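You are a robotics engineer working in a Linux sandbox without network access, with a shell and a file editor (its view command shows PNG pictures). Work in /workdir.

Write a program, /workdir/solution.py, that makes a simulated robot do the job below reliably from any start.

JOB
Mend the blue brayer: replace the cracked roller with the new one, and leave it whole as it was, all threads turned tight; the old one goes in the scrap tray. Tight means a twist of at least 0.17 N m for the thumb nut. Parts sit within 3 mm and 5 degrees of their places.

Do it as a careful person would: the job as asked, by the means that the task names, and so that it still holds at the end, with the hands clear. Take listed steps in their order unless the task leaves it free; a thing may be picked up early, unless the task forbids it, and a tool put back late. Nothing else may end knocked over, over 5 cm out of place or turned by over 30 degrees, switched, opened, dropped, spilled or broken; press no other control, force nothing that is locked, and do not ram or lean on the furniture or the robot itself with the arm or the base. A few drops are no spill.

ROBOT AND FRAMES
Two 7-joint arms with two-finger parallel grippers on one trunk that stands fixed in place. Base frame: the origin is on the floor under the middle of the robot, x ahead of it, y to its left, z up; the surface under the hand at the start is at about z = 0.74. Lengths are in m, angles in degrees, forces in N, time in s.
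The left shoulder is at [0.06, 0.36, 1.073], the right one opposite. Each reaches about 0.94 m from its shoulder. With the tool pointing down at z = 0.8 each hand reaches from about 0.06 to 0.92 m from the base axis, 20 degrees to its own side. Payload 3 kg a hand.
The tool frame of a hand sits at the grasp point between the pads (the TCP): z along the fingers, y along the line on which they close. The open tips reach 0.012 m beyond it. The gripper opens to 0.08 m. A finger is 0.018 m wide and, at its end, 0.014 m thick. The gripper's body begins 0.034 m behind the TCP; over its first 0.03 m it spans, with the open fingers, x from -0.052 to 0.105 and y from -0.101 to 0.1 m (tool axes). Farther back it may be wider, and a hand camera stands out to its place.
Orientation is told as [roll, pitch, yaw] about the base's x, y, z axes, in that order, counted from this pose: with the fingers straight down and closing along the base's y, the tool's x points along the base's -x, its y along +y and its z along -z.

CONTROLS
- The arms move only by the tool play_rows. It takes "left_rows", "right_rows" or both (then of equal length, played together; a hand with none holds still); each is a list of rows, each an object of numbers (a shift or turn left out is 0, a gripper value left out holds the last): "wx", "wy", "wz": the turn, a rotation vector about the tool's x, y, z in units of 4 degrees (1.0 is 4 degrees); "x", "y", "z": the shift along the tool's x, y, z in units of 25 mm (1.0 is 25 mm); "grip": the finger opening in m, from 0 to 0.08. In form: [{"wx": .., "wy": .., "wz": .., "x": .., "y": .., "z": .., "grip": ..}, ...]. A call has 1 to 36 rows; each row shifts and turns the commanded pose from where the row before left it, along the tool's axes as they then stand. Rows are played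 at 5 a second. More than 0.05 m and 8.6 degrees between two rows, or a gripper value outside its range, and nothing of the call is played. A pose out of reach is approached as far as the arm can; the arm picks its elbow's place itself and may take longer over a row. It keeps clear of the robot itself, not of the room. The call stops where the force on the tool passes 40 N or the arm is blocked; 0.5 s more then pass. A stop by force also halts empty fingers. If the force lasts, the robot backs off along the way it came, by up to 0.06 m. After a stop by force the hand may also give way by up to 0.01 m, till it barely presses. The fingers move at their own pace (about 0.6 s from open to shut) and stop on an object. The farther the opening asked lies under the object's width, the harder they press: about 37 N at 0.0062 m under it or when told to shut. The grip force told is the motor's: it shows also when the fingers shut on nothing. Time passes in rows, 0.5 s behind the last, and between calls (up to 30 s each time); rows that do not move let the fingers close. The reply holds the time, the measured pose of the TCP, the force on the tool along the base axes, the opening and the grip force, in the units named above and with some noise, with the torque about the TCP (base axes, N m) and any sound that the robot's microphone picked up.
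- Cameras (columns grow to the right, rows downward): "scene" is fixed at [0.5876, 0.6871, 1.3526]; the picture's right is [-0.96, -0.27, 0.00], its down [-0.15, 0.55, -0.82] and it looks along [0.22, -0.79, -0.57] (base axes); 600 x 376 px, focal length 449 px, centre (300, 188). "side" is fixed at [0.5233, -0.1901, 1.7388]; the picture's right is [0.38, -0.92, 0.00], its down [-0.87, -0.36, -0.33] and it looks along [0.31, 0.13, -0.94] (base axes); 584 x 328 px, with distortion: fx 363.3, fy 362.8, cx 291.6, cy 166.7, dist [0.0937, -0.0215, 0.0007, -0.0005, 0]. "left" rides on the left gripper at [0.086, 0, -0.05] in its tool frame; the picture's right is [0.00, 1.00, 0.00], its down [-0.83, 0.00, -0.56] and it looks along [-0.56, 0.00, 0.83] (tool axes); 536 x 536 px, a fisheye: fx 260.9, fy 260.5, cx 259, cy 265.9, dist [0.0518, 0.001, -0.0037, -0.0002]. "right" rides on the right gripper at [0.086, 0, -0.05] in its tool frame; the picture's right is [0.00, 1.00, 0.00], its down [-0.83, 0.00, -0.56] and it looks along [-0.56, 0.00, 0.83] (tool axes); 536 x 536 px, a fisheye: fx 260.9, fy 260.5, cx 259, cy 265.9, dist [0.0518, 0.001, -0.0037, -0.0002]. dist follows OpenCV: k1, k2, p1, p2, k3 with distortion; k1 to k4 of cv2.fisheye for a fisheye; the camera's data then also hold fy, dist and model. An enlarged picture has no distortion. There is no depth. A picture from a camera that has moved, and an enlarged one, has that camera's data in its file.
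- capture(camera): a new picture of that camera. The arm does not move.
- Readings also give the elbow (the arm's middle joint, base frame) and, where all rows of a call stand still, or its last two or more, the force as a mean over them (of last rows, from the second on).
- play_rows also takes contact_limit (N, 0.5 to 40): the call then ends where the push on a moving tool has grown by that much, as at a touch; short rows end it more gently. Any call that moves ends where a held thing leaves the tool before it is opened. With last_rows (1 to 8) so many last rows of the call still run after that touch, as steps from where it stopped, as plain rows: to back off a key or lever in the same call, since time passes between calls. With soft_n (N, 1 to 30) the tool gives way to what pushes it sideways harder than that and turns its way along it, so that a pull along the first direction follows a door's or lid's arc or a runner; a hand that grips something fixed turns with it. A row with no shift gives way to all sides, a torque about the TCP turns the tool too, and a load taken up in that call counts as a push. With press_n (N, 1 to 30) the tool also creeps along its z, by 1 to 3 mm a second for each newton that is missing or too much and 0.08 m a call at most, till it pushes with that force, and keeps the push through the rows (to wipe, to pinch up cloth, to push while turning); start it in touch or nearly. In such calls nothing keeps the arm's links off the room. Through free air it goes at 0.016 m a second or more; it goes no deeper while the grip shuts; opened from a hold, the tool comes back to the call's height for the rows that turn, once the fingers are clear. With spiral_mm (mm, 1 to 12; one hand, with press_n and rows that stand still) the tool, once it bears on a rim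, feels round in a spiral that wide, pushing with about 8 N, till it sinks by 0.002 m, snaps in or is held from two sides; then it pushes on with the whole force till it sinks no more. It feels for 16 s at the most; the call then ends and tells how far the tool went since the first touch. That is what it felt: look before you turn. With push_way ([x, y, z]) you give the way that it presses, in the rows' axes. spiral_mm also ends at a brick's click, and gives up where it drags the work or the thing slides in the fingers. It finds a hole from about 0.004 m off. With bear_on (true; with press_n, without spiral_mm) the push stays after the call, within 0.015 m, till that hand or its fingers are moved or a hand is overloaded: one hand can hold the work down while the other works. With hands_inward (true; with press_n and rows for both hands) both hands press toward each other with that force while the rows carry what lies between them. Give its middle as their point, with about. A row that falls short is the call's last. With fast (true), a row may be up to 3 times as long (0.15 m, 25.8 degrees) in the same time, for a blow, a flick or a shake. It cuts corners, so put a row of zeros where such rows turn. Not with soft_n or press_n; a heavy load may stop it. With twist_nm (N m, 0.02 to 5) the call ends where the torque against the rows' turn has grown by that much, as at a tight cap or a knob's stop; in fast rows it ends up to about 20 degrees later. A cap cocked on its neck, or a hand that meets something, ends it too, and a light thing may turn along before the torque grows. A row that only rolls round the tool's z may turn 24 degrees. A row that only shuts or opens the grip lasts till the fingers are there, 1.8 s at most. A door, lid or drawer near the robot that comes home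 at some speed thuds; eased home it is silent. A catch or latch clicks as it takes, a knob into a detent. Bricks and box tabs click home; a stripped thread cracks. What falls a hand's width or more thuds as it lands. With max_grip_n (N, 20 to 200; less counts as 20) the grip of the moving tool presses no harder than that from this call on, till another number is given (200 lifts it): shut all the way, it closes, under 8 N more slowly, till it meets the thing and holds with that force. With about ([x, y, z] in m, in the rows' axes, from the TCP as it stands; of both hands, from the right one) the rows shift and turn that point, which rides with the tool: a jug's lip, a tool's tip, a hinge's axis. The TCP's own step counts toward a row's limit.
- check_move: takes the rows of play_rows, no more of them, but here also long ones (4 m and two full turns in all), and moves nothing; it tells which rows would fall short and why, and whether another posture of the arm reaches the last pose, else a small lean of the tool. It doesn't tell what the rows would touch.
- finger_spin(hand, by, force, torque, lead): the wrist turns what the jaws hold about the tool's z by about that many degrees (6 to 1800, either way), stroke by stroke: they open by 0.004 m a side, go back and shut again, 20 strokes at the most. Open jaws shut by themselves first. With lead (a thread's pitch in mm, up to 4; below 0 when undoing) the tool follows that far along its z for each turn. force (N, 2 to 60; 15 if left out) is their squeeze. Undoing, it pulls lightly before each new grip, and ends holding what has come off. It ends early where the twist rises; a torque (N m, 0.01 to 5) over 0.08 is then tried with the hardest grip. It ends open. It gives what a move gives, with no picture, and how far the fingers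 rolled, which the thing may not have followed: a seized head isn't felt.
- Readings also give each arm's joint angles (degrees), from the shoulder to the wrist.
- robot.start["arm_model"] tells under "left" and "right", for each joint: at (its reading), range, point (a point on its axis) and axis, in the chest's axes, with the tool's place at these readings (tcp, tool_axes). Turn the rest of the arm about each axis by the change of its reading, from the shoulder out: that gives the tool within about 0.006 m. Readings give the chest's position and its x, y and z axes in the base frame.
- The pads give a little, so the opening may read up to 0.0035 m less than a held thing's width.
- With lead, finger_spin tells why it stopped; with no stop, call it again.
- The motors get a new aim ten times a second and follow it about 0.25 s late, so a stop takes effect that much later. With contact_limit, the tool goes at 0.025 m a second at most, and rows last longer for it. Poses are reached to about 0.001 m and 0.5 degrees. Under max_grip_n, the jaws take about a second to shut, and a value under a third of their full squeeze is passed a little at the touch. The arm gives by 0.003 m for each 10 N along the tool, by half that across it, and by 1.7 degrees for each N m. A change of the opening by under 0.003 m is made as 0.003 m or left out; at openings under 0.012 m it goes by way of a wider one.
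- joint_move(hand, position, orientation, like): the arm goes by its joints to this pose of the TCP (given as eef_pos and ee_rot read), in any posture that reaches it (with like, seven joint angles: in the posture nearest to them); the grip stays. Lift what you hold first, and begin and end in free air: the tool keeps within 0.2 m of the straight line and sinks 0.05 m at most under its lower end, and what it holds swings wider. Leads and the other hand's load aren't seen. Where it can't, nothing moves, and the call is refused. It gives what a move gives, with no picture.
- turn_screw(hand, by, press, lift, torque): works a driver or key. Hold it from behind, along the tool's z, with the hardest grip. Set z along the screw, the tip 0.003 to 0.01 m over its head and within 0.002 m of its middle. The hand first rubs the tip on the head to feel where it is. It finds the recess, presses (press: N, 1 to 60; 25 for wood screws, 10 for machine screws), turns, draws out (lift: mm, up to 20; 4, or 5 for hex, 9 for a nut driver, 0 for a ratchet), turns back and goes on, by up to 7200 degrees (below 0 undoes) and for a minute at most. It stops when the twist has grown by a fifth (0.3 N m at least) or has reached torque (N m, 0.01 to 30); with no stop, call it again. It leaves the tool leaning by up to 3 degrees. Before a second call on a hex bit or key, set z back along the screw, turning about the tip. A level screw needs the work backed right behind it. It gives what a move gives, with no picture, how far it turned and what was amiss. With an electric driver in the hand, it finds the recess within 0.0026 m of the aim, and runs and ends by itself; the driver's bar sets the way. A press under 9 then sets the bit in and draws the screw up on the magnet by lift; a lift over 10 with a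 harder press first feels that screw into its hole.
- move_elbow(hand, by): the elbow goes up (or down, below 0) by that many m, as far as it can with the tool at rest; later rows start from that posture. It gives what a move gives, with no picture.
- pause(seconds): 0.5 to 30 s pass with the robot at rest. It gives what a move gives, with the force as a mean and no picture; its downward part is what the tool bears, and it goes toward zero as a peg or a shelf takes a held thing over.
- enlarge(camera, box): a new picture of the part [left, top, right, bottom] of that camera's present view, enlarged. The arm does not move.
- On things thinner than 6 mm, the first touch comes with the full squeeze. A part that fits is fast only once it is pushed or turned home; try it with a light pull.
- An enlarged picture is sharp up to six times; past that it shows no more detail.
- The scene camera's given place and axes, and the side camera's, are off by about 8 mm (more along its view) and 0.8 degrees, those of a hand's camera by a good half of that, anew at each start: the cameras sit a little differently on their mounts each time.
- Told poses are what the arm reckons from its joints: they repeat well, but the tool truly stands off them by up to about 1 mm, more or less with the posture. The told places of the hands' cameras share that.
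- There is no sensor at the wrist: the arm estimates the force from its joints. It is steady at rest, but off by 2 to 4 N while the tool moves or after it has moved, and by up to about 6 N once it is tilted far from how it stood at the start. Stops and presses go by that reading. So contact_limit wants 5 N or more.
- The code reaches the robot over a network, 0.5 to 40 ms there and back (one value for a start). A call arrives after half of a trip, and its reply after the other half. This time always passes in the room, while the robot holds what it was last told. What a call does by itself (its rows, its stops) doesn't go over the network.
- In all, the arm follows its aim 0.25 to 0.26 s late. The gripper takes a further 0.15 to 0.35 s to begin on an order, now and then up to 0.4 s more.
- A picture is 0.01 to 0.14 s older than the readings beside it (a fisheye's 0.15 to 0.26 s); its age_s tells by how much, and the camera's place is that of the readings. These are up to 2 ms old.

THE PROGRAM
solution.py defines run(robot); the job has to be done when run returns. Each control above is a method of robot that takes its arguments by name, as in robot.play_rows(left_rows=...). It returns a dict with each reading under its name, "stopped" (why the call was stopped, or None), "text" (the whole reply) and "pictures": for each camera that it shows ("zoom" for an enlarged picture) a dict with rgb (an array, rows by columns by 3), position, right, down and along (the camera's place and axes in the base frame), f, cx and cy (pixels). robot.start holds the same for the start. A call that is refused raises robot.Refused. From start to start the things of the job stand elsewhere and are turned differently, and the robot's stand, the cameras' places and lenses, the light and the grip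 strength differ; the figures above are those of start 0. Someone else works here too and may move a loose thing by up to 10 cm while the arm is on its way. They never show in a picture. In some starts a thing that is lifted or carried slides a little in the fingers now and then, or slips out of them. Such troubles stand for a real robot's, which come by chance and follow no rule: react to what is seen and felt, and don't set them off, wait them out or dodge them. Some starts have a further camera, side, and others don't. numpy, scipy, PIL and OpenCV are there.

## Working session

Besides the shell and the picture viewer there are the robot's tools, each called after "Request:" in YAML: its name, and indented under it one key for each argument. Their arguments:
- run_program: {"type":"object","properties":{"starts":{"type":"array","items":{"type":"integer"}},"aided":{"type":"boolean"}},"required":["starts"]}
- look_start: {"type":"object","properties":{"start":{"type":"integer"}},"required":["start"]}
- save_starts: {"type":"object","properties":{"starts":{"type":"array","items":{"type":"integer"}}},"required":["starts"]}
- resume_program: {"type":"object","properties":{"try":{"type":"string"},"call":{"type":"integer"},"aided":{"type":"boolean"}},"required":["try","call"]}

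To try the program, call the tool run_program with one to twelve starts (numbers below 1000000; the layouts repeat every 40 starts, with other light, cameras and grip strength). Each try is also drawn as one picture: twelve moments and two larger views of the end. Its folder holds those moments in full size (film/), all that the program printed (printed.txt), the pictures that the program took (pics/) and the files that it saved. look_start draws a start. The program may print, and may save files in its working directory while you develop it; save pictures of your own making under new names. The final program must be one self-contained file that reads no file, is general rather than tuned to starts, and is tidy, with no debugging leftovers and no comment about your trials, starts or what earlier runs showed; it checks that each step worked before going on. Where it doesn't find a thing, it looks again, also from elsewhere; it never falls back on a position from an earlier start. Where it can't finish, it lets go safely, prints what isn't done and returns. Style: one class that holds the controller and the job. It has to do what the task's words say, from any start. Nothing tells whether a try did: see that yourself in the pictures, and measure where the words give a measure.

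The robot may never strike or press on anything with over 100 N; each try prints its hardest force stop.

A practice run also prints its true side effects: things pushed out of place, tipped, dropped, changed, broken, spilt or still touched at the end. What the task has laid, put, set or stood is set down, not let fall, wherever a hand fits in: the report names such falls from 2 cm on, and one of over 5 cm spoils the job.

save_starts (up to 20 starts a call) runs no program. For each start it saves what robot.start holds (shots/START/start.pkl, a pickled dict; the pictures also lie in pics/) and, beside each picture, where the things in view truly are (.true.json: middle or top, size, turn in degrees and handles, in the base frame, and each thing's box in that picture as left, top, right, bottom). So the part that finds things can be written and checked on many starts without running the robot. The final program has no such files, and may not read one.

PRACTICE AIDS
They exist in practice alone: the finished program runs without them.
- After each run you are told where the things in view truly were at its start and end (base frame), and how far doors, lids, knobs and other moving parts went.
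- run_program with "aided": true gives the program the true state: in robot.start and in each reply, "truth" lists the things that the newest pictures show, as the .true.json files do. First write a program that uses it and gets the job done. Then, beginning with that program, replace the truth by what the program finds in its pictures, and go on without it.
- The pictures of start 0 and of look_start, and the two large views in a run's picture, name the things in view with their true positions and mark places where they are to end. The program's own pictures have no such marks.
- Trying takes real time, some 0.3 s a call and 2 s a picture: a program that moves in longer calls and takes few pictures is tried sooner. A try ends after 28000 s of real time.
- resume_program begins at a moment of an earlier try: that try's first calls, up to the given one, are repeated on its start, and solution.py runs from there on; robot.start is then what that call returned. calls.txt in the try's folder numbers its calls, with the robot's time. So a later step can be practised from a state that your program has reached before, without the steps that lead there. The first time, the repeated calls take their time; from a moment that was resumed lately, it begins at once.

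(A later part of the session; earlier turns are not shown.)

```bash
cd /workdir/src && wc -l *.py && cat main.py
```

```text
     7 build.py
    33 data.py
    31 dbg.py
   146 debug.py
   180 e1.py
    32 e10.py
    18 e11.py
    24 e12.py
    70 e13.py
    55 e14.py
    25 e15.py
    45 e16.py
    22 e2.py
    12 e3.py
    95 e4.py
    14 e5.py
    11 e6.py
    56 e7.py
    29 e8.py
    13 e9.py
     7 ed.py
    84 find.py
   141 fit.py
   231 geo.py
  1113 main.py
   113 mock.py
   148 parts.py
   131 plan.py
    17 t1.py
    27 t10.py
    17 t11.py
    24 t12.py
    23 t13.py
    16 t14.py
     8 t15.py
    15 t16.py
     8 t17.py
    14 t18.py
    11 t19.py
    58 t2.py
    22 t20.py
    12 t21.py
    10 t22.py
    12 t23.py
    10 t24.py
    21 t25.py
     7 t26.py
    19 t27.py
    26 t28.py
    26 t29.py
    25 t3.py
    15 t30.py
    13 t31.py
    13 t32.py
    40 t33.py
    32 t34.py
    14 t35.py
    15 t36.py
    17 t37.py
    13 t38.py
    14 t39.py
    15 t4.py
    21 t40.py
    21 t41.py
     7 t42.py
    13 t43.py
    20 t44.py
    12 t45.py
     8 t5.py
    22 t6.py
    19 t7.py
    12 t8.py
    29 t9.py
    16 vw.py
    62 x17.py
    25 x18.py
    45 x19.py
    21 x20.py
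    14 x21.py
    24 x22.py
    14 x23.py
    11 x24.py
    21 xarm.py
    66 xctl.py
  4018 total
from find import *
from parts import *
from plan import *


class Mender:
    """Drives both arms through the job and keeps track of where everything is."""

    def __init__(self, robot):
        self.robot, self.readings = robot, dict(robot.start)
        self.lens, self.eye = {}, {}
        self.correction = {hand: np.eye(4) for hand in SIDE}        # how each hand's camera truly sits on its mount
        self.table = {"front": 0.45, "right": -0.6}
        self.board, self.tray, self.cradle = fixtures()
        self.brayer, self.keeper = brayer(), keeper()
        self.old, self.new = roller("cracked roller", 0.2, 9, 28), roller("new roller", 0.55, 3, 25)
        self.nuts = [nut("near thumb nut", -0.05, 5), nut("far thumb nut", 0.05, 55)]
        self.parts = [self.old, self.new, self.keeper, *self.nuts]
        self.things = [self.board, self.tray, self.brayer, *self.parts, self.cradle]
        for part in (self.old, self.keeper, *self.nuts):
            self.mount(part, True)
        self.load = self.carrier = self.grasp = None                # what is carried, by which hand, its place in it
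        self.steadied = False                                       # the left hand holds the brayer's handle
        self.home = self.bench = None                               # where the brayer was found, where it is mended
        self.sides = itertools.cycle((40, -30, 100))                # the hand's turn for each further look at a place

    # ------------------------------------------------------------ readings and motion

    def call(self, control, **arguments):
        reply = getattr(self.robot, control)(**arguments)
        self.readings.update(reply)
        if self.load:
            self.load.place = self.tool(self.carrier) @ self.grasp
        return reply

    def tool(self, hand):
        turned = Rotation.from_euler("xyz", self.readings[hand + "_ee_rot"], degrees=True)
        return pose(self.readings[hand + "_eef_pos"], turned.as_matrix() @ DOWN)

    def gap(self, hand):
        return self.readings[hand + "_finger_gap"]

    def play(self, hand, rows, **options):
        """Plays the rows and tells why they were stopped, if they were. A steadying hand gets rows that stand still."""
        for first in range(0, len(rows), 36):
            some = rows[first:first + 36]
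            still = {"left_rows": [{}] * len(some)} if self.steadied else {}
            reply = self.call("play_rows", **{**still, hand + "_rows": some}, **options)
            if reply["stopped"] or "out of reach" in reply["text"]:
                return reply["stopped"] or "out of reach"
        return None

    def glide(self, hand, goals, step, **options):
        """Goes in straight lines through the goals, unless the load has slipped out."""
        if self.slipped():
            return "slipped"
        path = [self.tool(hand)]
        for goal in goals:
            path += line(hand, path[-1], goal, step)
        return self.play(hand, [row(a, b) for a, b in zip(path, path[1:])], **options)

    def steer(self, hand, goal):
        """Makes a short move as exactly as the arm can."""
        for _ in range(3):
            shift, angle = apart(self.tool(hand), goal)
            if (shift < 0.0004 and angle < 0.3) or self.glide(hand, [goal], 0.008):
                break

    def ease(self, hand, goal):
        """Goes slowly to the goal or till something bears; tells how far short it ended."""
        for _ in range(2):
            way = line(hand, self.tool(hand), goal, 0.0017)
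            stopped = self.glide(hand, way[-4:], 0.004, contact_limit=9)
            short = apart(self.tool(hand), goal)[0]
            if not stopped or short < 0.0025 or self.slipped():
                break
        return short

    def set_jaws(self, hand, opening):
        if abs(self.gap(hand) - opening) > 0.0025:
            self.play(hand, [{"grip": opening}])

    def risk(self, item, corners):
        """How much of the way through these points leads a nut over things or near the table's edge, in m."""
        track = np.concatenate([np.linspace(a, b, int(math.dist(a, b) / 0.002)) for a, b in zip(corners, corners[1:])])
        spots = np.c_[track, np.full(len(track), TABLE + 0.028)]
        room = np.min([distance(body.solids, carry(inverse(at), spots)) for body, at in self.obstacles(item)], axis=0)
        edge = (track - (self.table["front"], self.table["right"])).min(1)
        return 0.002 * np.sum((room < 0.018) + np.clip((0.06 - edge) / 0.01, 0, 6) + 0.15)

    def detour(self, hand, goal):
        """The stops on the way to the goal. A nut is kept over bare table, where it is easily picked up should it fall."""
        start = self.tool(hand)
        if not self.load or self.load.part is not NUT or apart(start, goal)[0] < 0.05:
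            return [goal]
        turns = [pose(carry(turn("z", yaw), (0.045, 0, 0))) @ end for end in (start, goal) for yaw in range(0, 360, 15)]
        turns = [tool for tool in turns if reaches(hand, tool)
                 and (not self.steadied or arms_apart({"left": self.tool("left"), "right": tool}, 0))]
        return min([[goal], *([tool, goal] for tool in turns)],
                   key=lambda stops: self.risk(self.load, [(tool @ self.grasp)[:2, 3] for tool in (start, *stops)]))

    def route(self, hand, goal):
        """Tool poses that lead to the goal, no higher than is needed to clear what lies on the way."""
        others = self.obstacles(self.load) + hand_bodies(self.tool(OTHER[hand]), self.gap(OTHER[hand]))
        path = [self.tool(hand)]
        for stop in self.detour(hand, goal):
            path += line(hand, path[-1], stop, 0.015 if self.load else 0.04)
        if self.load:
            path[1:-1] = [raised(tool, min(path[0][2, 3], goal[2, 3]) - tool[2, 3]) for tool in path[1:-1]]
        levels = []
        for tool in path:
            for lift in np.arange(0, 0.25, 0.004):
                bodies = hand_bodies(raised(tool, lift), self.gap(hand))
                if self.load:
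                    bodies.append((self.load.bulk, raised(tool, lift) @ self.grasp))
                if lowest(bodies) > 0.009 and least_gap(bodies, others) > (0.007 if self.load else 0.012):
                    break
            else:
                raise RuntimeError(f"the {hand} hand finds no free way")
            levels.append(tool[2, 3] + lift)
        path = [raised(tool, level - tool[2, 3]) for tool, level in zip(path, maximum_filter1d(levels, 3))]
        return [*path, goal]

    def follow(self, hand, goal):
        """Moves one hand through free air. False if its load slips out."""
        for _ in range(3):
            if apart(self.tool(hand), goal)[0] < 0.004 and apart(self.tool(hand), goal)[1] < 2:
                return True
            stopped = self.glide(hand, self.route(hand, goal), 0.016 if self.load else 0.048)
            if self.slipped():
                return False
            if stopped:
                self.glide(hand, [raised(self.tool(hand), 0.02)], 0.01)
        if apart(self.tool(hand), goal)[0] > 0.004:
            raise RuntimeError(f"the {hand} hand is held up on its way")
        return True

    def swivel(self, hand):
        return abs(self.readings[hand + "_joint angles"][2])

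    def rest(self, hand):
        """Takes a hand out of the way and sets its elbow upright, which strays as the arm moves about."""
        self.follow(hand, REST[hand])
        if self.swivel(hand) > 15:
            self.call("joint_move", hand=hand, position=REST[hand][:3, 3].tolist(), orientation=[0, 0, 0], like=POSTURE)

    def travel(self, hand, goal):
        """Moves one hand with the other out of the way. False if its load slips out."""
        if not self.load and not self.steadied:
            self.rest(OTHER[hand])
        if not self.load and self.swivel(hand) > 50:
            self.rest(hand)
        return self.follow(hand, goal)

    def slipped(self):
        return bool(self.load) and self.gap(self.carrier) < self.load.width - 0.005

    def free_hands(self):
        return [self.carrier] if self.load else ["right"] if self.steadied else ["right", "left"]

    def nearest_hand(self, point):
        return min(self.free_hands(), key=lambda hand: math.dist(SHOULDER[hand], point))

    # ------------------------------------------------------------ seeing

    def as_view(self, hand, picture):
        camera = pose(picture["position"], np.c_[picture["right"], picture["down"], picture["along"]])
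        fingers = [(HAND_SOLIDS + jaws(round(1000 * self.gap(h))).solids, self.tool(h)) for h in SIDE]
        return SimpleNamespace(lens=picture, rgb=picture["rgb"], image=edge_image(picture["rgb"]),
                               camera=camera @ self.correction[hand], fingers=fingers, screens=fingers)

    def capture(self, hand):
        self.call("pause", seconds=0.5)
        view = self.as_view(hand, self.call("capture", camera=hand)["pictures"][hand])
        self.lens[hand] = view.lens
        self.eye[hand] = inverse(self.tool(hand)) @ view.camera
        return view

    def look(self, hand, points):
        """Enlarged pictures of these points: several, where they spread too wide for one."""
        self.call("pause", seconds=0.5)
        size = self.lens[hand]["rgb"].shape[0] - 1
        pixels = project(self.lens[hand], carry(inverse(self.tool(hand) @ self.eye[hand]), points))
        groups, views = [np.clip(pixels, 0, size)], []
        while groups:
            group = groups.pop()
            middle, spread = (group.min(0) + group.max(0)) / 2, np.ptp(group, axis=0)
            if spread.max() > 240:
                beyond = group[:, spread.argmax()] > middle[spread.argmax()]
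                groups += [group[beyond], group[~beyond]]
                continue
            half = max(spread.max() / 2 + 25, 50)
            middle = np.clip(middle, half, size - half)
            corners = [int(v) for v in (*(middle - half), *(middle + half))]
            views.append(self.as_view(hand, self.call("enlarge", camera=hand, box=corners)["pictures"]["zoom"]))
        return views

    def screen(self, views, item):
        """Notes in the views what may hide the item."""
        for view in views:
            view.screens = view.fingers + [(body.solids, at) for body, at in self.obstacles(item)]

    def match(self, views, item, slack, pivot=None, needed=0.45):
        """Corrects the item's place from the views; tells whether they show it."""
        self.screen(views, item)
        place, share = fit(views, item.part, item.place, slack, pivot)
        if share < 0.62:
            place, share = max((place, share), fit(views, item.part, item.place, 2.5 * np.array(slack), pivot),
                               key=lambda result: result[1])
        if share > needed:
            item.place = place
        return share > needed

    def settled(self, item, place, eye, reach=0.016):
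        """The place moved along the line of sight as far off as the item has room, if it has any within this reach."""
        ray, others = (place[:3, 3] - eye) / math.dist(place[:3, 3], eye), self.obstacles(item, self.board)
        for depth in np.arange(reach, -reach, -0.001):
            body = [(item.bulk, pose(depth * ray) @ place)]
            if lowest(body) > -0.0005 and least_gap(body, others) > -0.001:
                return body[0][1]
        return place

    def could_lie(self, item, place):
        """Whether something would bear the item at this place. What it has fallen against may have given way."""
        body = [(item.bulk, place)]
        height, gap = lowest(body), least_gap(body, self.obstacles(item, self.board))
        borne = gap < 0.003 or height < 0.003 and (gap < 0.012 or not leaning(item, place))
        return borne and height > -0.003 and gap > -item.push

    def best_lie(self, views, item, place):
        """How a fallen part lies near this place, and the share of its outline that the views bear out."""
        self.screen(views, item)
        eye, middle = views[0].camera[:3, 3], item.part.bounds.mid

        def refit(at, looseness, bonus):
            pivot = pose(carry(at, middle)) @ turn("z", yaw_of(at @ turn("z", 90)) - 90)
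            at, share = fit(views, item.part, at, looseness * np.array(item.fallen_slack), pivot)
            return self.settled(item, at, eye, item.depth_error), share, bonus

        centre = pose(carry(place, middle)) @ turn("z", yaw_of(place))
        lies = [centre @ turn("xyz", (roll, pitch, yaw)) @ pose(-middle) for yaw, roll, pitch in item.lies]
        lies = [place] + [self.settled(item, lie, eye) for lie in lies]
        rough = [refit(lie, 1.5, 0.04 / (1 + n)) for n, lie in enumerate(lies) if n == 0 or self.could_lie(item, lie)]
        fine = [refit(at, 1, bonus) for at, _, bonus in sorted(rough, key=lambda r: -r[1] - r[2])[:4]]
        return max((r for r in fine if self.could_lie(item, r[0])), key=lambda r: r[1] + r[2], default=(None, 0.0))[:2]

    def observe(self, hand, item):
        views = self.look(hand, carry(item.place, item.part.points))
        if not item.fallen:
            return self.match(views, item, item.slack, needed=0.55 if item.part is NUT else 0.45)
        place, share = self.best_lie(views, item, item.place)
        if share > 0.5:
            item.place = place
        return share > 0.5

    def observe_neighbours(self, hand, item):
        for other in self.things:
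            if (other is not item and other is not self.board and other.place is not None
                    and gap_between(item.bulk, item.place, other.bulk, other.place) < 0.02):
                self.observe(hand, other)

    def in_range(self, view, item):
        """The cells of the plan view in which the item is sought."""
        eye, corner = view.camera[:3, 3], (self.table["front"], self.table["right"] - 0.1)
< truncated lines 351-874 >
...em is self.brayer else None

    def delivered(self, item):
        goal = self.goal_of(item)
        if goal is None or self.load or item.mounted:
            return goal is None and item.mounted
        if item is self.old:
            return np.all(np.abs(offset(goal, item.place)[:3]) < (0.07, 0.045, 0.008))
        return np.all(np.array(apart(goal, item.place)) < (0.015, 8))

    def bring(self, item):
        """Takes the item to its goal, by way of a free spot if no one grip suits both ends."""
        for _ in range(2 * TRIES):
            if self.delivered(item):
                return
            if self.on_stud(item):
                self.reach_nut(item)
                self.screw_down(item)
                continue
            goal = self.goal_of(item)
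            if goal is None:
                self.steady_brayer()
            elif item.mounted:
                self.bench_brayer()
            ends = self.ways(item, goal, plain_ways(SIDE, item.grips) if self.load else None)
            if not ends:
                raise RuntimeError(f"no hand can put the {item.name} where it belongs")
            starts = self.held_ways(goal) if self.load else self.ways(item, item.place, ends)
            if not starts and not self.ways(item, item.place):
                self.release_brayer()
            if not starts:
                self.set_aside(item, ends)
            elif self.load or self.take(item, starts[0]):
                self.insert() if goal is None else self.scrap() if item is self.old else self.lay(goal)
        raise RuntimeError(f"the {item.name} would not go where it belongs")

    # ------------------------------------------------------------ work on the brayer

    def sight_seat(self, part, views):
        """Corrects the brayer's place from views of the part's seat."""
        return self.match(views, self.brayer, (1.5, 1.5, 0, 0, 0, 0.5), self.brayer.place @ part.seat)

    def seat_points(self, part):
        around = part.part.bounds.half + (0.012, 0.012, 0)
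        return carry(self.brayer.place @ part.seat, part.part.bounds.mid + around * CORNERS)

    def insert(self):
        """Lowers the load into its seat: a roller into its slots, the keeper or a nut onto the studs."""
        part = self.load

        def over(height):
            return raised(self.seat_of(part), height) @ inverse(self.grasp)

        def height():
            return part.place[2, 3] - self.seat_of(part)[2, 3]

        if not self.travel("right", over(part.hovers[0])):
            return self.retrieve()
        for attempt in range(4):
            for hover in part.hovers:
                self.steer("right", over(hover))
                if self.slipped():
                    return self.retrieve()
                self.sight_seat(part, self.regard_load(self.seat_points(part)))
                self.steer("right", over(hover))
            if part.part is not NUT:
                self.ease("right", over(-0.001))
            if part.part is not ROLLER and not self.slipped() and height() > part.sunk + 0.005 * (part.part is KEEPER):
                self.call("play_rows", right_rows=[{}] * 2, press_n=5, spiral_mm=3 + attempt / 2)
            if self.slipped():
                return self.retrieve()
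            if height() < part.sunk:
                break
            self.glide("right", [raised(self.tool("right"), part.hovers[0] - height())], 0.006)
        else:
            raise RuntimeError(f"the {part.name} does not go into its seat")
        if part.part is NUT:
            return self.screw_down(part)
        self.back_out("right", part.opening)
        self.mount(part, True)
        if not self.seated("right", part):
            part.fallen = True
            self.find(part)

    def seated(self, hand, part):
        """Looks whether a mounted part sits as it should; if not, it counts as loose again."""
        views = self.look(hand, self.seat_points(part))
        self.sight_seat(part, views)
        self.mount(part, False)
        if self.match(views, part, (1, 1, 1.5, 1, 1, 1)) and self.in_seat(part):
            self.mount(part, True)
        return part.mounted

    def roll_to(self, yaw, step=24):
        """Rows that roll the upright right hand to this yaw in the brayer's axes."""
        return rolls(yaw_of(self.brayer.place) + yaw - lean_and_yaw("right", self.tool("right"))[1], step)

    def open_round(self, part, yaw):
        """Rows that open the right hand, centre it on a nut and roll it to this yaw."""
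        tool = self.tool("right")
        centred = upright(raised(self.seat_of(part), NUT_LEVEL)[:3, 3], lean_and_yaw("right", tool)[1])
        path = [tool] + line("right", tool, centred, 0.008)
        return [{"grip": NUT_OPENING}, *map(row, path, path[1:]), *self.roll_to(yaw), {}]

    def regrip(self, part, yaw, *more):
        """Grips a nut anew at this yaw, or as near to it as the arm gets. False if the nut is not felt."""
        self.renew_hold(part)
        if self.play("right", [*self.open_round(part, yaw), {"grip": 0}, *more]):
            self.play("right", [{"grip": 0}])
        return abs(self.gap("right") - part.width) < 0.004

    def nut_rise(self, part):
        """How high a nut stands over its seat, as it looks from between the open fingers; None if it is not there."""
        rise = part.place[2, 3] - self.seat_of(part)[2, 3]
        for yaw in (90, 60, 120):
            self.play("right", self.open_round(part, yaw))
            views = self.look("right", self.seat_points(part))
            self.sight_seat(part, views)
            part.place = raised(self.seat_of(part), rise)
            if self.match(views, part, (0.3, 0.3, 2, 0, 0, 0)):
                return part.place[2, 3] - self.seat_of(part)[2, 3]
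        self.back_out("right", NUT_OPENING)
        self.find(part)
        return None

    def reach_nut(self, part):
        """Steadies the brayer and brings the open fingers round a nut on its stud."""
        self.mount(part, True)
        self.steady_brayer()
        on_nut = part.seat @ upright((0, 0, NUT_LEVEL), 90)
        for _ in range(TRIES):
            tool = self.approach("right", self.brayer.place @ on_nut, NUT_OPENING, self.brayer)
            if tool is not None:
                self.steer("right", backed(tool, HOVER))
                if self.ease("right", tool) < 0.003:
                    return self.mount(part, False)
                self.back_out("right", NUT_OPENING)
        raise RuntimeError(f"the fingers do not get round the {part.name}")

    def renew_hold(self, part):
        """Grips the handle anew once it has crept in the fingers; failing that, both hands begin afresh."""
        hold = self.brayer.place @ HOLD
        if self.gap("left") < HANDLE_WIDTH - 0.0015 or self.tool("left")[2, 3] > hold[2, 3] + 0.0045:
            self.steadied = False
            self.set_jaws("left", 0.05)
            self.steadied = self.close_on("left", hold, HANDLE_WIDTH, 0.05)
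        if not self.steadied:
            self.back_out("right", NUT_OPENING)
            self.reach_nut(part)

    def turn_up(self, part, strokes):
        for _ in range(strokes):
            if self.regrip(part, part.first_yaw):
                self.play("right", self.roll_to(part.first_yaw + STROKE))

    def unscrew(self, part):
        """Turns a nut off its stud and ends holding it."""
        self.reach_nut(part)
        for strokes in (0, 3, STROKES_TO_FREE - 1, 4, 4, 4, 6):
            self.turn_up(part, strokes)
            rise = self.nut_rise(part)
            if rise is None:
                return
            if not strokes:
                part.tight_rise = rise
            elif rise - part.tight_rise > FREE_RISE - 0.001 and self.lift_off(part):
                return
        raise RuntimeError(f"the {part.name} does not come off")

    def lift_off(self, part):
        """Lifts a nut a little, and looks whether the brayer stays behind."""
        self.play("right", [{"grip": 0}])
        down = self.tool("right")
        self.load, self.carrier = part, "right"
        self.grasp = inverse(down) @ raised(self.seat_of(part), FREE_RISE)
        if self.ease("right", raised(down, 0.008)) < 0.003 and not self.slipped():
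            views = self.look("right", self.seat_points(part))
            self.screen(views, self.brayer)
            seat = self.brayer.place @ part.seat
            flat_share = fit(views, self.brayer.part, self.brayer.place, (1, 1, 0, 0, 0, 0.5), seat)[1]
            if flat_share > fit(views, self.brayer.part, raised(self.brayer.place, 0.007), (1, 1, 1, 1, 1, 0.5), seat)[1]:
                return True
        self.ease("right", down)
        self.load = None
        return False

    def turn_down(self, part, step, twist):
        """Makes some six strokes; tells whether three in a row met this twist soon after their start."""
        resisted = 0
        for stroke in itertools.count():
            if resisted == 3 or stroke >= 6 and not resisted:
                return resisted == 3
            if not self.regrip(part, part.first_yaw + STROKE, *[{"z": 0.028}] * (step > 10)):
                return False
            start = self.tool("right")
            stopped = self.play("right", self.roll_to(part.first_yaw, step), twist_nm=twist) or ""
            resisted = resisted + 1 if "torque" in stopped and apart(start, self.tool("right"))[1] < 45 else 0

    def screw_down(self, part):
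        """Turns a nut that sits on its stud's tip till it is tight."""
        if self.load:
            self.play("right", [{"z": 0.028}, *self.roll_to(part.first_yaw, 16)])
        self.load, part.place = None, raised(self.seat_of(part), FREE_RISE)
        tight, down, twist = False, False, 0.25
        for _ in range(12):
            rise = self.nut_rise(part)
            if rise is None:
                return
            rise -= part.tight_rise
            if tight and rise < 0.001:
                self.back_out("right", NUT_OPENING)
                self.mount(part, True)
                return
            if tight:           # it binds before it is down, so its thread is begun again
                self.turn_up(part, 4)
            if down:            # a weak grip slips on the nut before the twist gets higher
                twist = 0.2
            down = rise < 0.0008
            tight = self.turn_down(part, 24 if rise > 0.003 else 8, twist)
        raise RuntimeError(f"the {part.name} does not get tight")

    # ------------------------------------------------------------ the job

    def look_round(self):
        self.survey([self.board], lookouts=OUTLOOKS)
        self.find(self.brayer)
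        self.calibrate_surely("left")
        self.find(self.tray, ["left", "right"])
        self.calibrate_surely("right")
        self.brayer.slack = LYING
        self.travel("right", OUTLOOKS["right"][0])
        self.survey([self.board], lookouts=OUTLOOKS)
        self.survey([self.new, self.cradle])
        if self.new.place is None:
            self.find(self.new)

    def ready(self, part):
        """Whether a loose part lies out of the way of the work, and so that the right hand can fetch it."""
        body = [(part.bulk, part.place)]
        return (least_gap(body, self.work_space(self.bench)) > 0.005 and part.place[1, 3] < self.bench[1, 3] - 0.03
                and not toppled(part, part.place) and not (part.fallen and least_gap(body, self.obstacles(part)) < 0.005)
                and bool(self.ways(part, part.place, seat_ways(part))))

    def bench_brayer(self):
        """Brings the brayer, and the loose parts that go into it, to where the work can be done."""
        for _ in range(TRIES):
            self.bench = self.choose_bench()
            for part in sorted(self.spare_parts(), key=lambda part: not part.fallen):
                if not self.ready(part):
                    self.set_aside(part, seat_ways(part))
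            if self.bench is self.brayer.place:
                return
            ways = self.ways(self.brayer, self.brayer.place, self.ways(self.brayer, self.bench))
            if ways and self.take(self.brayer, ways[0]):
                self.lay(self.bench)
        raise RuntimeError("the brayer cannot be placed for the work")

    def steady_brayer(self):
        for _ in range(TRIES):
            if self.steadied:
                return
            self.bench_brayer()
            tool = self.approach("left", self.bench @ HOLD, 0.05, self.brayer, self.bench @ HOLD_LOOK)
            self.steadied = tool is not None and self.close_on("left", tool, HANDLE_WIDTH, 0.05)
        raise RuntimeError("the brayer cannot be held for the work")

    def release_brayer(self):
        if self.steadied:
            self.rest("right")
            self.steadied = False
            self.back_out("left", 0.05)

    def open_brayer(self):
        for part in self.nuts:
            self.unscrew(part)
            self.set_aside(part, seat_ways(part))
        self.steady_brayer()
        self.set_aside(self.keeper, seat_ways(self.keeper))
        self.release_brayer()

    def scrap_old_roller(self):
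        self.bring(self.old)

    def close_brayer(self):
        for part in (self.new, self.keeper, *self.nuts):
            self.bring(part)
        self.release_brayer()

    def put_brayer_back(self):
        if self.home is not None:
            self.bring(self.brayer)

    def withdraw(self):
        """Sets down whatever is held, lets go and takes both hands away."""
        if self.load:
            hand, item = self.carrier, self.load
            self.ease(hand, raised(self.tool(hand), -lowest([(item.bulk, item.place)])))
            self.back_out(hand, item.opening)
        elif self.steadied:
            self.back_out("right", max(self.gap("right"), NUT_OPENING))
        if self.steadied:
            self.steadied = False
            self.back_out("left", 0.05)
        for hand in ("right", "left"):
            self.follow(hand, REST[hand])

    def run(self):
        steps = [(self.look_round, "find the things"), (self.open_brayer, "take the thumb nuts and the keeper plate off"),
                 (self.scrap_old_roller, "put the cracked roller in the scrap tray"),
                 (self.close_brayer, "fit the new roller, the keeper plate and the thumb nuts"),
                 (self.put_brayer_back, "put the brayer back")]
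        try:
            while steps:
                steps[0][0]()
                steps.pop(0)
            print("The brayer is mended and the cracked roller lies in the scrap tray.")
        except Exception as trouble:        # whatever has gone wrong, the hands are to let go safely
            print(f"Stopped: {trouble}. Not done: {'; '.join(name for _, name in steps)}.")
        try:
            self.withdraw()
        except (RuntimeError, self.robot.Refused) as trouble:
            print(f"The hands are not fully withdrawn: {trouble}.")


def run(robot):
    Mender(robot).run()
```

```bash
cd /workdir/src && sed -n 236,520p main.py
```

```text
            pivot = pose(carry(at, middle)) @ turn("z", yaw_of(at @ turn("z", 90)) - 90)
            at, share = fit(views, item.part, at, looseness * np.array(item.fallen_slack), pivot)
            return self.settled(item, at, eye, item.depth_error), share, bonus

        centre = pose(carry(place, middle)) @ turn("z", yaw_of(place))
        lies = [centre @ turn("xyz", (roll, pitch, yaw)) @ pose(-middle) for yaw, roll, pitch in item.lies]
        lies = [place] + [self.settled(item, lie, eye) for lie in lies]
        rough = [refit(lie, 1.5, 0.04 / (1 + n)) for n, lie in enumerate(lies) if n == 0 or self.could_lie(item, lie)]
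        fine = [refit(at, 1, bonus) for at, _, bonus in sorted(rough, key=lambda r: -r[1] - r[2])[:4]]
        return max((r for r in fine if self.could_lie(item, r[0])), key=lambda r: r[1] + r[2], default=(None, 0.0))[:2]

    def observe(self, hand, item):
        views = self.look(hand, carry(item.place, item.part.points))
        if not item.fallen:
            return self.match(views, item, item.slack, needed=0.55 if item.part is NUT else 0.45)
        place, share = self.best_lie(views, item, item.place)
        if share > 0.5:
            item.place = place
        return share > 0.5

    def observe_neighbours(self, hand, item):
        for other in self.things:
            if (other is not item and other is not self.board and other.place is not None
                    and gap_between(item.bulk, item.place, other.bulk, other.place) < 0.02):
                self.observe(hand, other)

    def in_range(self, view, item):
        """The cells of the plan view in which the item is sought."""
        eye, corner = view.camera[:3, 3], (self.table["front"], self.table["right"] - 0.1)
        where = np.all((GROUND[..., :2] > corner) & (GROUND[..., :2] < (1.08, 0.55)), axis=-1)
        return where & (np.linalg.norm(GROUND - eye, axis=-1) < 2 * (eye[2] - TABLE)) if item.fallen else where

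    def candidates(self, view, plan, item, level=0.0, roll=0, pitch=0):
        """Scored places where one picture may show the item, lying so high over the table and so tilted."""
        eye = view.camera[:3, 3]
        lifted = GROUND + (eye - GROUND) * (level + 0.007) / (eye[2] - TABLE)
        clear = minimum_filter(in_picture(view, lifted.reshape(-1, 3)).reshape(plan.seen.shape), 3)
        where = maximum_filter(clear, 15) & self.in_range(view, item)
        if level:
            tops = [distance(body.solids, carry(inverse(at), GROUND + (0, 0, level)))
                    for body, at in self.obstacles(item, self.board)]
            where &= np.min(tops, axis=0) < 0.07
        step = math.degrees(0.0055 / item.part.bounds.half.max())
        yaws = np.arange(-50, 50, step) if item is self.board else np.arange(0, item.period, step)
        return search(plan, clear, item, where, yaws, raised(item.rest, level) @ turn("xy", (roll, pitch)))

    def stray_brass(self, view, plan, item):
        """Scored places for a nut on the lines of sight to brass that no known thing accounts for."""
        known = [(FERRULE, self.brayer.place)]
        known += [(other.bulk.solids, other.place) for other in (self.tray, self.board) if other.place is not None]
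        known += [(NUT.solids, self.seat_of(other) if other.mounted else other.place)
                  for other in self.nuts if other is not item]
        free = in_picture(view, GROUND.reshape(-1, 3), view.fingers + known).reshape(plan.seen.shape)
        plan.brass &= minimum_filter(free, 5) & self.in_range(view, item)
        eye, (labels, count) = view.camera[:3, 3], label(maximum_filter(plan.brass, 3))
        blobs = [GROUND[plan.brass & (labels == n + 1)] for n in range(count)]
        finds = [(min(len(blob), 30) / 30, blob.mean(0)) for blob in blobs if len(blob) > 5]
        return [(score, raised(pose(middle + (eye - middle) * height / (eye[2] - TABLE)), -0.008))
                for score, middle in finds for height in (0.008, 0.03, 0.052, 0.074)]

    def spot(self, hand, view, plan, item):
        """Searches one picture for the item, and confirms the find in enlarged ones."""
        self.screen([view], item)
        if item.fallen:
            return self.spot_fallen(hand, view, plan, item)
        finds = [(score, *fit([view], item.part, place, 1.5 * np.array(item.slack)))
                 for score, place in self.candidates(view, plan, item) if score > (0.9 if len(item.patches) else 0.2)]
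        for _, item.place, share in sorted(finds, key=lambda find: -find[0] - 2 * find[2])[:3]:
            if share > 0.5 if item is self.board else self.observe(hand, item):
                return True
        item.place = None
        return False

    def spot_fallen(self, hand, view, plan, item):
        """Searches one picture for a part that may lie on other things and any way up, first near where it was lost."""
        eye, tried, best = view.camera[:3, 3], [], 0.55
        finds = self.stray_brass(view, plan, item) if item.part is NUT else [
            find for perch in item.perches for find in self.candidates(view, plan, item, *perch) if find[0] > 0.6]
        for _, place in sorted(finds, key=lambda find: 2 * math.dist(find[1][:2, 3], item.lost[:2]) - find[0]):
            place = self.settled(item, place, eye)
            if (len(tried) < 4 and self.could_lie(item, place) and right_colour(view, plan, item, place)
                    and all(apart(place, other)[0] > 0.008 or apart(place, other)[1] > 20 for other in tried)):
                tried.append(place)
                place, share = self.best_lie(self.look(hand, carry(place, 1.2 * item.part.points)), item, place)
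                if share > best and right_colour(view, plan, item, place):
                    item.place, best = place, share
        if item.place is not None:
            self.observe_neighbours(hand, item)
        return item.place is not None

    def measure_table(self, plan):
        """Finds the table's near edge and its right one, or how far the picture shows that it goes."""
        top = minimum_filter(plan.seen & (plan.light > -0.55), 3)
        ahead = np.abs(GROUND[0, :, 1] - plan.camera[1, 3]) < 0.15
        self.table["front"] = np.median(GROUND[top[:, ahead].argmax(0), 0, 0])
        beside = np.abs(GROUND[:, 0, 0] - self.table["front"] - 0.15) < 0.1
        self.table["right"] = np.median(GROUND[0, top[beside].argmax(1), 1])

    def scan(self, hand, items, measuring=False):
        """Searches what the hand's camera shows for the items."""
        view = self.capture(hand)
        plan = plan_view(view)
        if measuring:
            self.measure_table(plan)
        found = [item for item in items if self.spot(hand, view, plan, item)]
        for item in found[:-1]:         # what was found later may hide a part of these
            self.observe(hand, item)

    def survey(self, items, hands=None, lookouts=LOOKOUTS):
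        """Looks for the items from one lookout after another till all are found."""
        for item in items:
            item.place = None
        for index in range(len(lookouts["right"])):
            for hand in hands or self.free_hands():
                missing = [item for item in items if item.place is None]
                lookout = lookouts[hand][index]
                if missing and self.hand_room(hand, lookout, 0.08) > 0.03:
                    self.travel(hand, lookout)
                    self.scan(hand, missing, measuring=lookout is LOOKOUTS["right"][0])

    def find(self, item, hands=None):
        """Looks for the item from all lookouts; a part that is not found upright on the bare table counts as fallen."""
        if item.place is not None:
            item.lost = item.place[:3, 3]
        if item.fallen:
            self.find_fallen(item)
        else:
            self.survey([item], hands)
            if item.lies and (item.place is None or least_gap([(item.bulk, item.place)], self.obstacles(item)) < -item.push):
                item.fallen = True
                return self.find(item)
        if item.place is None:
            raise RuntimeError(f"the {item.name} is nowhere to be seen")
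        if item.fallen and item.part is not NUT and self.in_seat(item):
            self.mount(item, True)

    def find_fallen(self, item):
        """Looks round where the part was lost, each time from another side first, and then from all lookouts."""
        self.release_brayer()
        item.place, hand = None, self.nearest_hand(item.lost)
        self.set_jaws(hand, 0.08)
        for turned in itertools.islice(self.sides, 2):
            if self.go_over(hand, np.r_[item.lost[:2], TABLE + 0.04], turned):
                self.scan(hand, [item])
            if item.place is not None:
                return
        self.survey([item])

    def confirm(self, hand, item):
        """Looks whether the item is where it should be. If not, it is found anew; the second time, as if it had fallen."""
        if self.observe(hand, item):
            item.missed = False
            return True
        item.fallen, item.missed = item.fallen or item.missed and bool(item.lies), True
        self.find(item)
        return False

    def go_over(self, hand, point, turned):
        """Takes the hand as near as it gets to a pose over the point, turned so far from its wrist's middle."""
        above = point + (0, 0, 0.11)
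        for back in np.arange(0, 0.4, 0.01):
            tool = upright(above + back * (SHOULDER[hand] - above), middle_yaw(hand, above) + turned)
            if reaches(hand, tool) and self.hand_room(hand, tool, self.gap(hand)) > 0.02:
                return self.travel(hand, tool)
        return False

    def look_closely(self, item):
        """Measures an item's place anew from close by."""
        hand = self.nearest_hand(item.place[:3, 3])
        if self.go_over(hand, item.place[:3, 3], next(self.sides)):
            self.confirm(hand, item)

    def calibrate(self, hand):
        """Finds how the hand's camera sits on its mount, by looking at the brayer from three sides."""
        item, sides = self.brayer, []
        item.place = flat(*item.place[:2, 3], yaw_of(item.place))
        for turned in (-80, 0, 80):
            if self.go_over(hand, carry(item.place, (0, -0.02, 0)), turned):
                if hand not in self.lens:
                    self.capture(hand)
                sides.append(self.look(hand, carry(item.place, item.part.points)))
                self.screen(sides[-1], item)
        for slack in ((7, 7, 5, 1, 1, 3), (2, 2, 2, 0.7, 0.7, 1)):
            seen = [(views, *fit(views, item.part, item.place, slack)) for views in sides]
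            seen = [(views, place) for views, place, share in seen if share > 0.45]
            if len(seen) < 2:
                return False
            place, correction = agree(seen, item.part, item.place, self.correction[hand])
            for view in (view for views in sides for view in views):
                view.camera = view.camera @ correction
            item.place, self.correction[hand] = place, self.correction[hand] @ correction
            self.eye[hand] = self.eye[hand] @ correction
        return len(seen) == len(sides)

    def calibrate_surely(self, hand):
        for _ in range(3):
            if self.calibrate(hand):
                return
            self.find(self.brayer)
        raise RuntimeError(f"the {hand} camera does not show the brayer clearly")

    # ------------------------------------------------------------ planning

    def mount(self, part, mounted):
        """Counts a part as one with the brayer, or as a thing of its own."""
        part.mounted, part.fallen = mounted, False
        part.place = None if mounted else self.brayer.place @ part.seat
        solids = FRAME + [solid for p in self.parts if p.mounted for solid in shifted(p.part.solids, p.seat)]
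        self.brayer.part, self.brayer.bulk = shape(solids), shape(solids + HANDLE, pitch=0.006)
        self.brayer.grips = WHOLE_GRIPS if all(p.mounted for p in self.nuts) else OPENED_GRIPS

    def obstacles(self, *ignored):
        return [(item.bulk, item.place) for item in self.things
                if item.place is not None and all(item is not other for other in ignored)]

    def hand_room(self, hand, tool, opening, *ignored):
        """The room that a hand has in this pose. The other hand counts where it will stay."""
        bodies = hand_bodies(tool, opening)
        if lowest(bodies) < 0.002 or self.steadied and not arms_apart({"left": self.tool("left"), "right": tool}, -0.016):
            return 0
        other = hand_bodies(self.tool("left"), self.gap("left")) if self.steadied else []
        return least_gap(bodies, self.obstacles(*ignored) + other)

    def hidden_share(self, hand, tool, item, place, *ignored):
        """How much of the item other things would hide from the hand's camera."""
        points = carry(place, item.part.bounds.mid + 0.6 * item.part.bounds.half * CORNERS)
        eye = (tool @ self.eye[hand])[:3, 3]
        return np.mean(np.any([hidden(body.solids, carry(inverse(at), points), carry(inverse(at), eye))
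                               for body, at in self.obstacles(*ignored)], axis=0))

    def table_room(self, item, place):
        """How far the item would lie from the table's edges."""
        return (carry(place, item.bulk.points)[:, :2] - (self.table["front"], self.table["right"])).min()

    def ways(self, item, place, among=None, opening=None, spins=None):
        """The hands and grips that suit the item at this place (None: in its seat), each with its best tool pose.

        among narrows the choice to the hands and grips of other ways, whose costs then add. The cheapest comes first.
        """
        among = plain_ways(self.free_hands(), item.grips) if among is None else among
        spins, ignored, opening = spins or item.spins, [item], item.opening if opening is None else opening
        if place is None:
            place, spins, ignored = self.seat_of(item), [np.eye(4)], [item, self.brayer]
            among = [way for way in among if any(way.grip is g for g in item.grips[:item.seat_grips])]
        found = []
        for way in among:
            tools = [place @ spin @ way.grip for spin in spins]
            choices = [way._replace(cost=way.cost + awkwardness(way.hand, tool), tool=tool) for tool in tools]
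            best = way._replace(cost=np.inf)
            for choice in sorted(choices, key=by_cost):
                stops = (choice.tool, backed(choice.tool, HOVER))
                if choice.cost < best.cost and all(reaches(way.hand, stop) for stop in stops):
                    room = min(gap_between(HAND, choice.tool, item.bulk, place),
                               *(self.hand_room(way.hand, stop, opening, *ignored) for stop in stops))
                    if room > item.room:
                        unseen = self.hidden_share(way.hand, stops[1], item, place, *ignored)
                        cost = choice.cost + 60 * max(0.012 - room, 0) + unseen
                        best = min(best, choice._replace(cost=cost), key=by_cost)
            if best.cost < np.inf:
                found.append(best)
        return sorted(found, key=by_cost)

    def seat_of(self, part):
        return self.brayer.place @ part.seat @ part.seat_spin

    def in_seat(self, part):
        seat = self.brayer.place @ part.seat
        return any(np.all(np.array(apart(seat, part.place @ spin)) < (0.003, 4)) for spin in part.spins)

    def on_stud(self, item):
        return (item.part is NUT and item is not self.load and not toppled(item, item.place)
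                and np.all(np.abs(item.place - self.seat_of(item))[:3, 3] < (0.004, 0.004, 0.009)))

    def scrap_place(self):
        return self.tray.place @ raised(self.old.rest, 0.004)

    def work_poses(self, bench):
        """The hands' poses, with their openings, that mending takes when the brayer stands at this place."""
        poses = [("left", bench @ HOLD, 0.05)]
        poses += [("right", bench @ p.seat @ p.seat_spin @ p.grips[0], p.opening) for p in (self.old, self.keeper)]
        return poses + [("right", bench @ part.seat @ upright((0, 0, NUT_LEVEL), part.first_yaw + turned), NUT_OPENING)
                        for part in self.nuts for turned in (0, STROKE / 2, STROKE)]

    def work_space(self, bench):
        return [(self.brayer.bulk, bench)] + [body for _, tool, opening in self.work_poses(bench)
```

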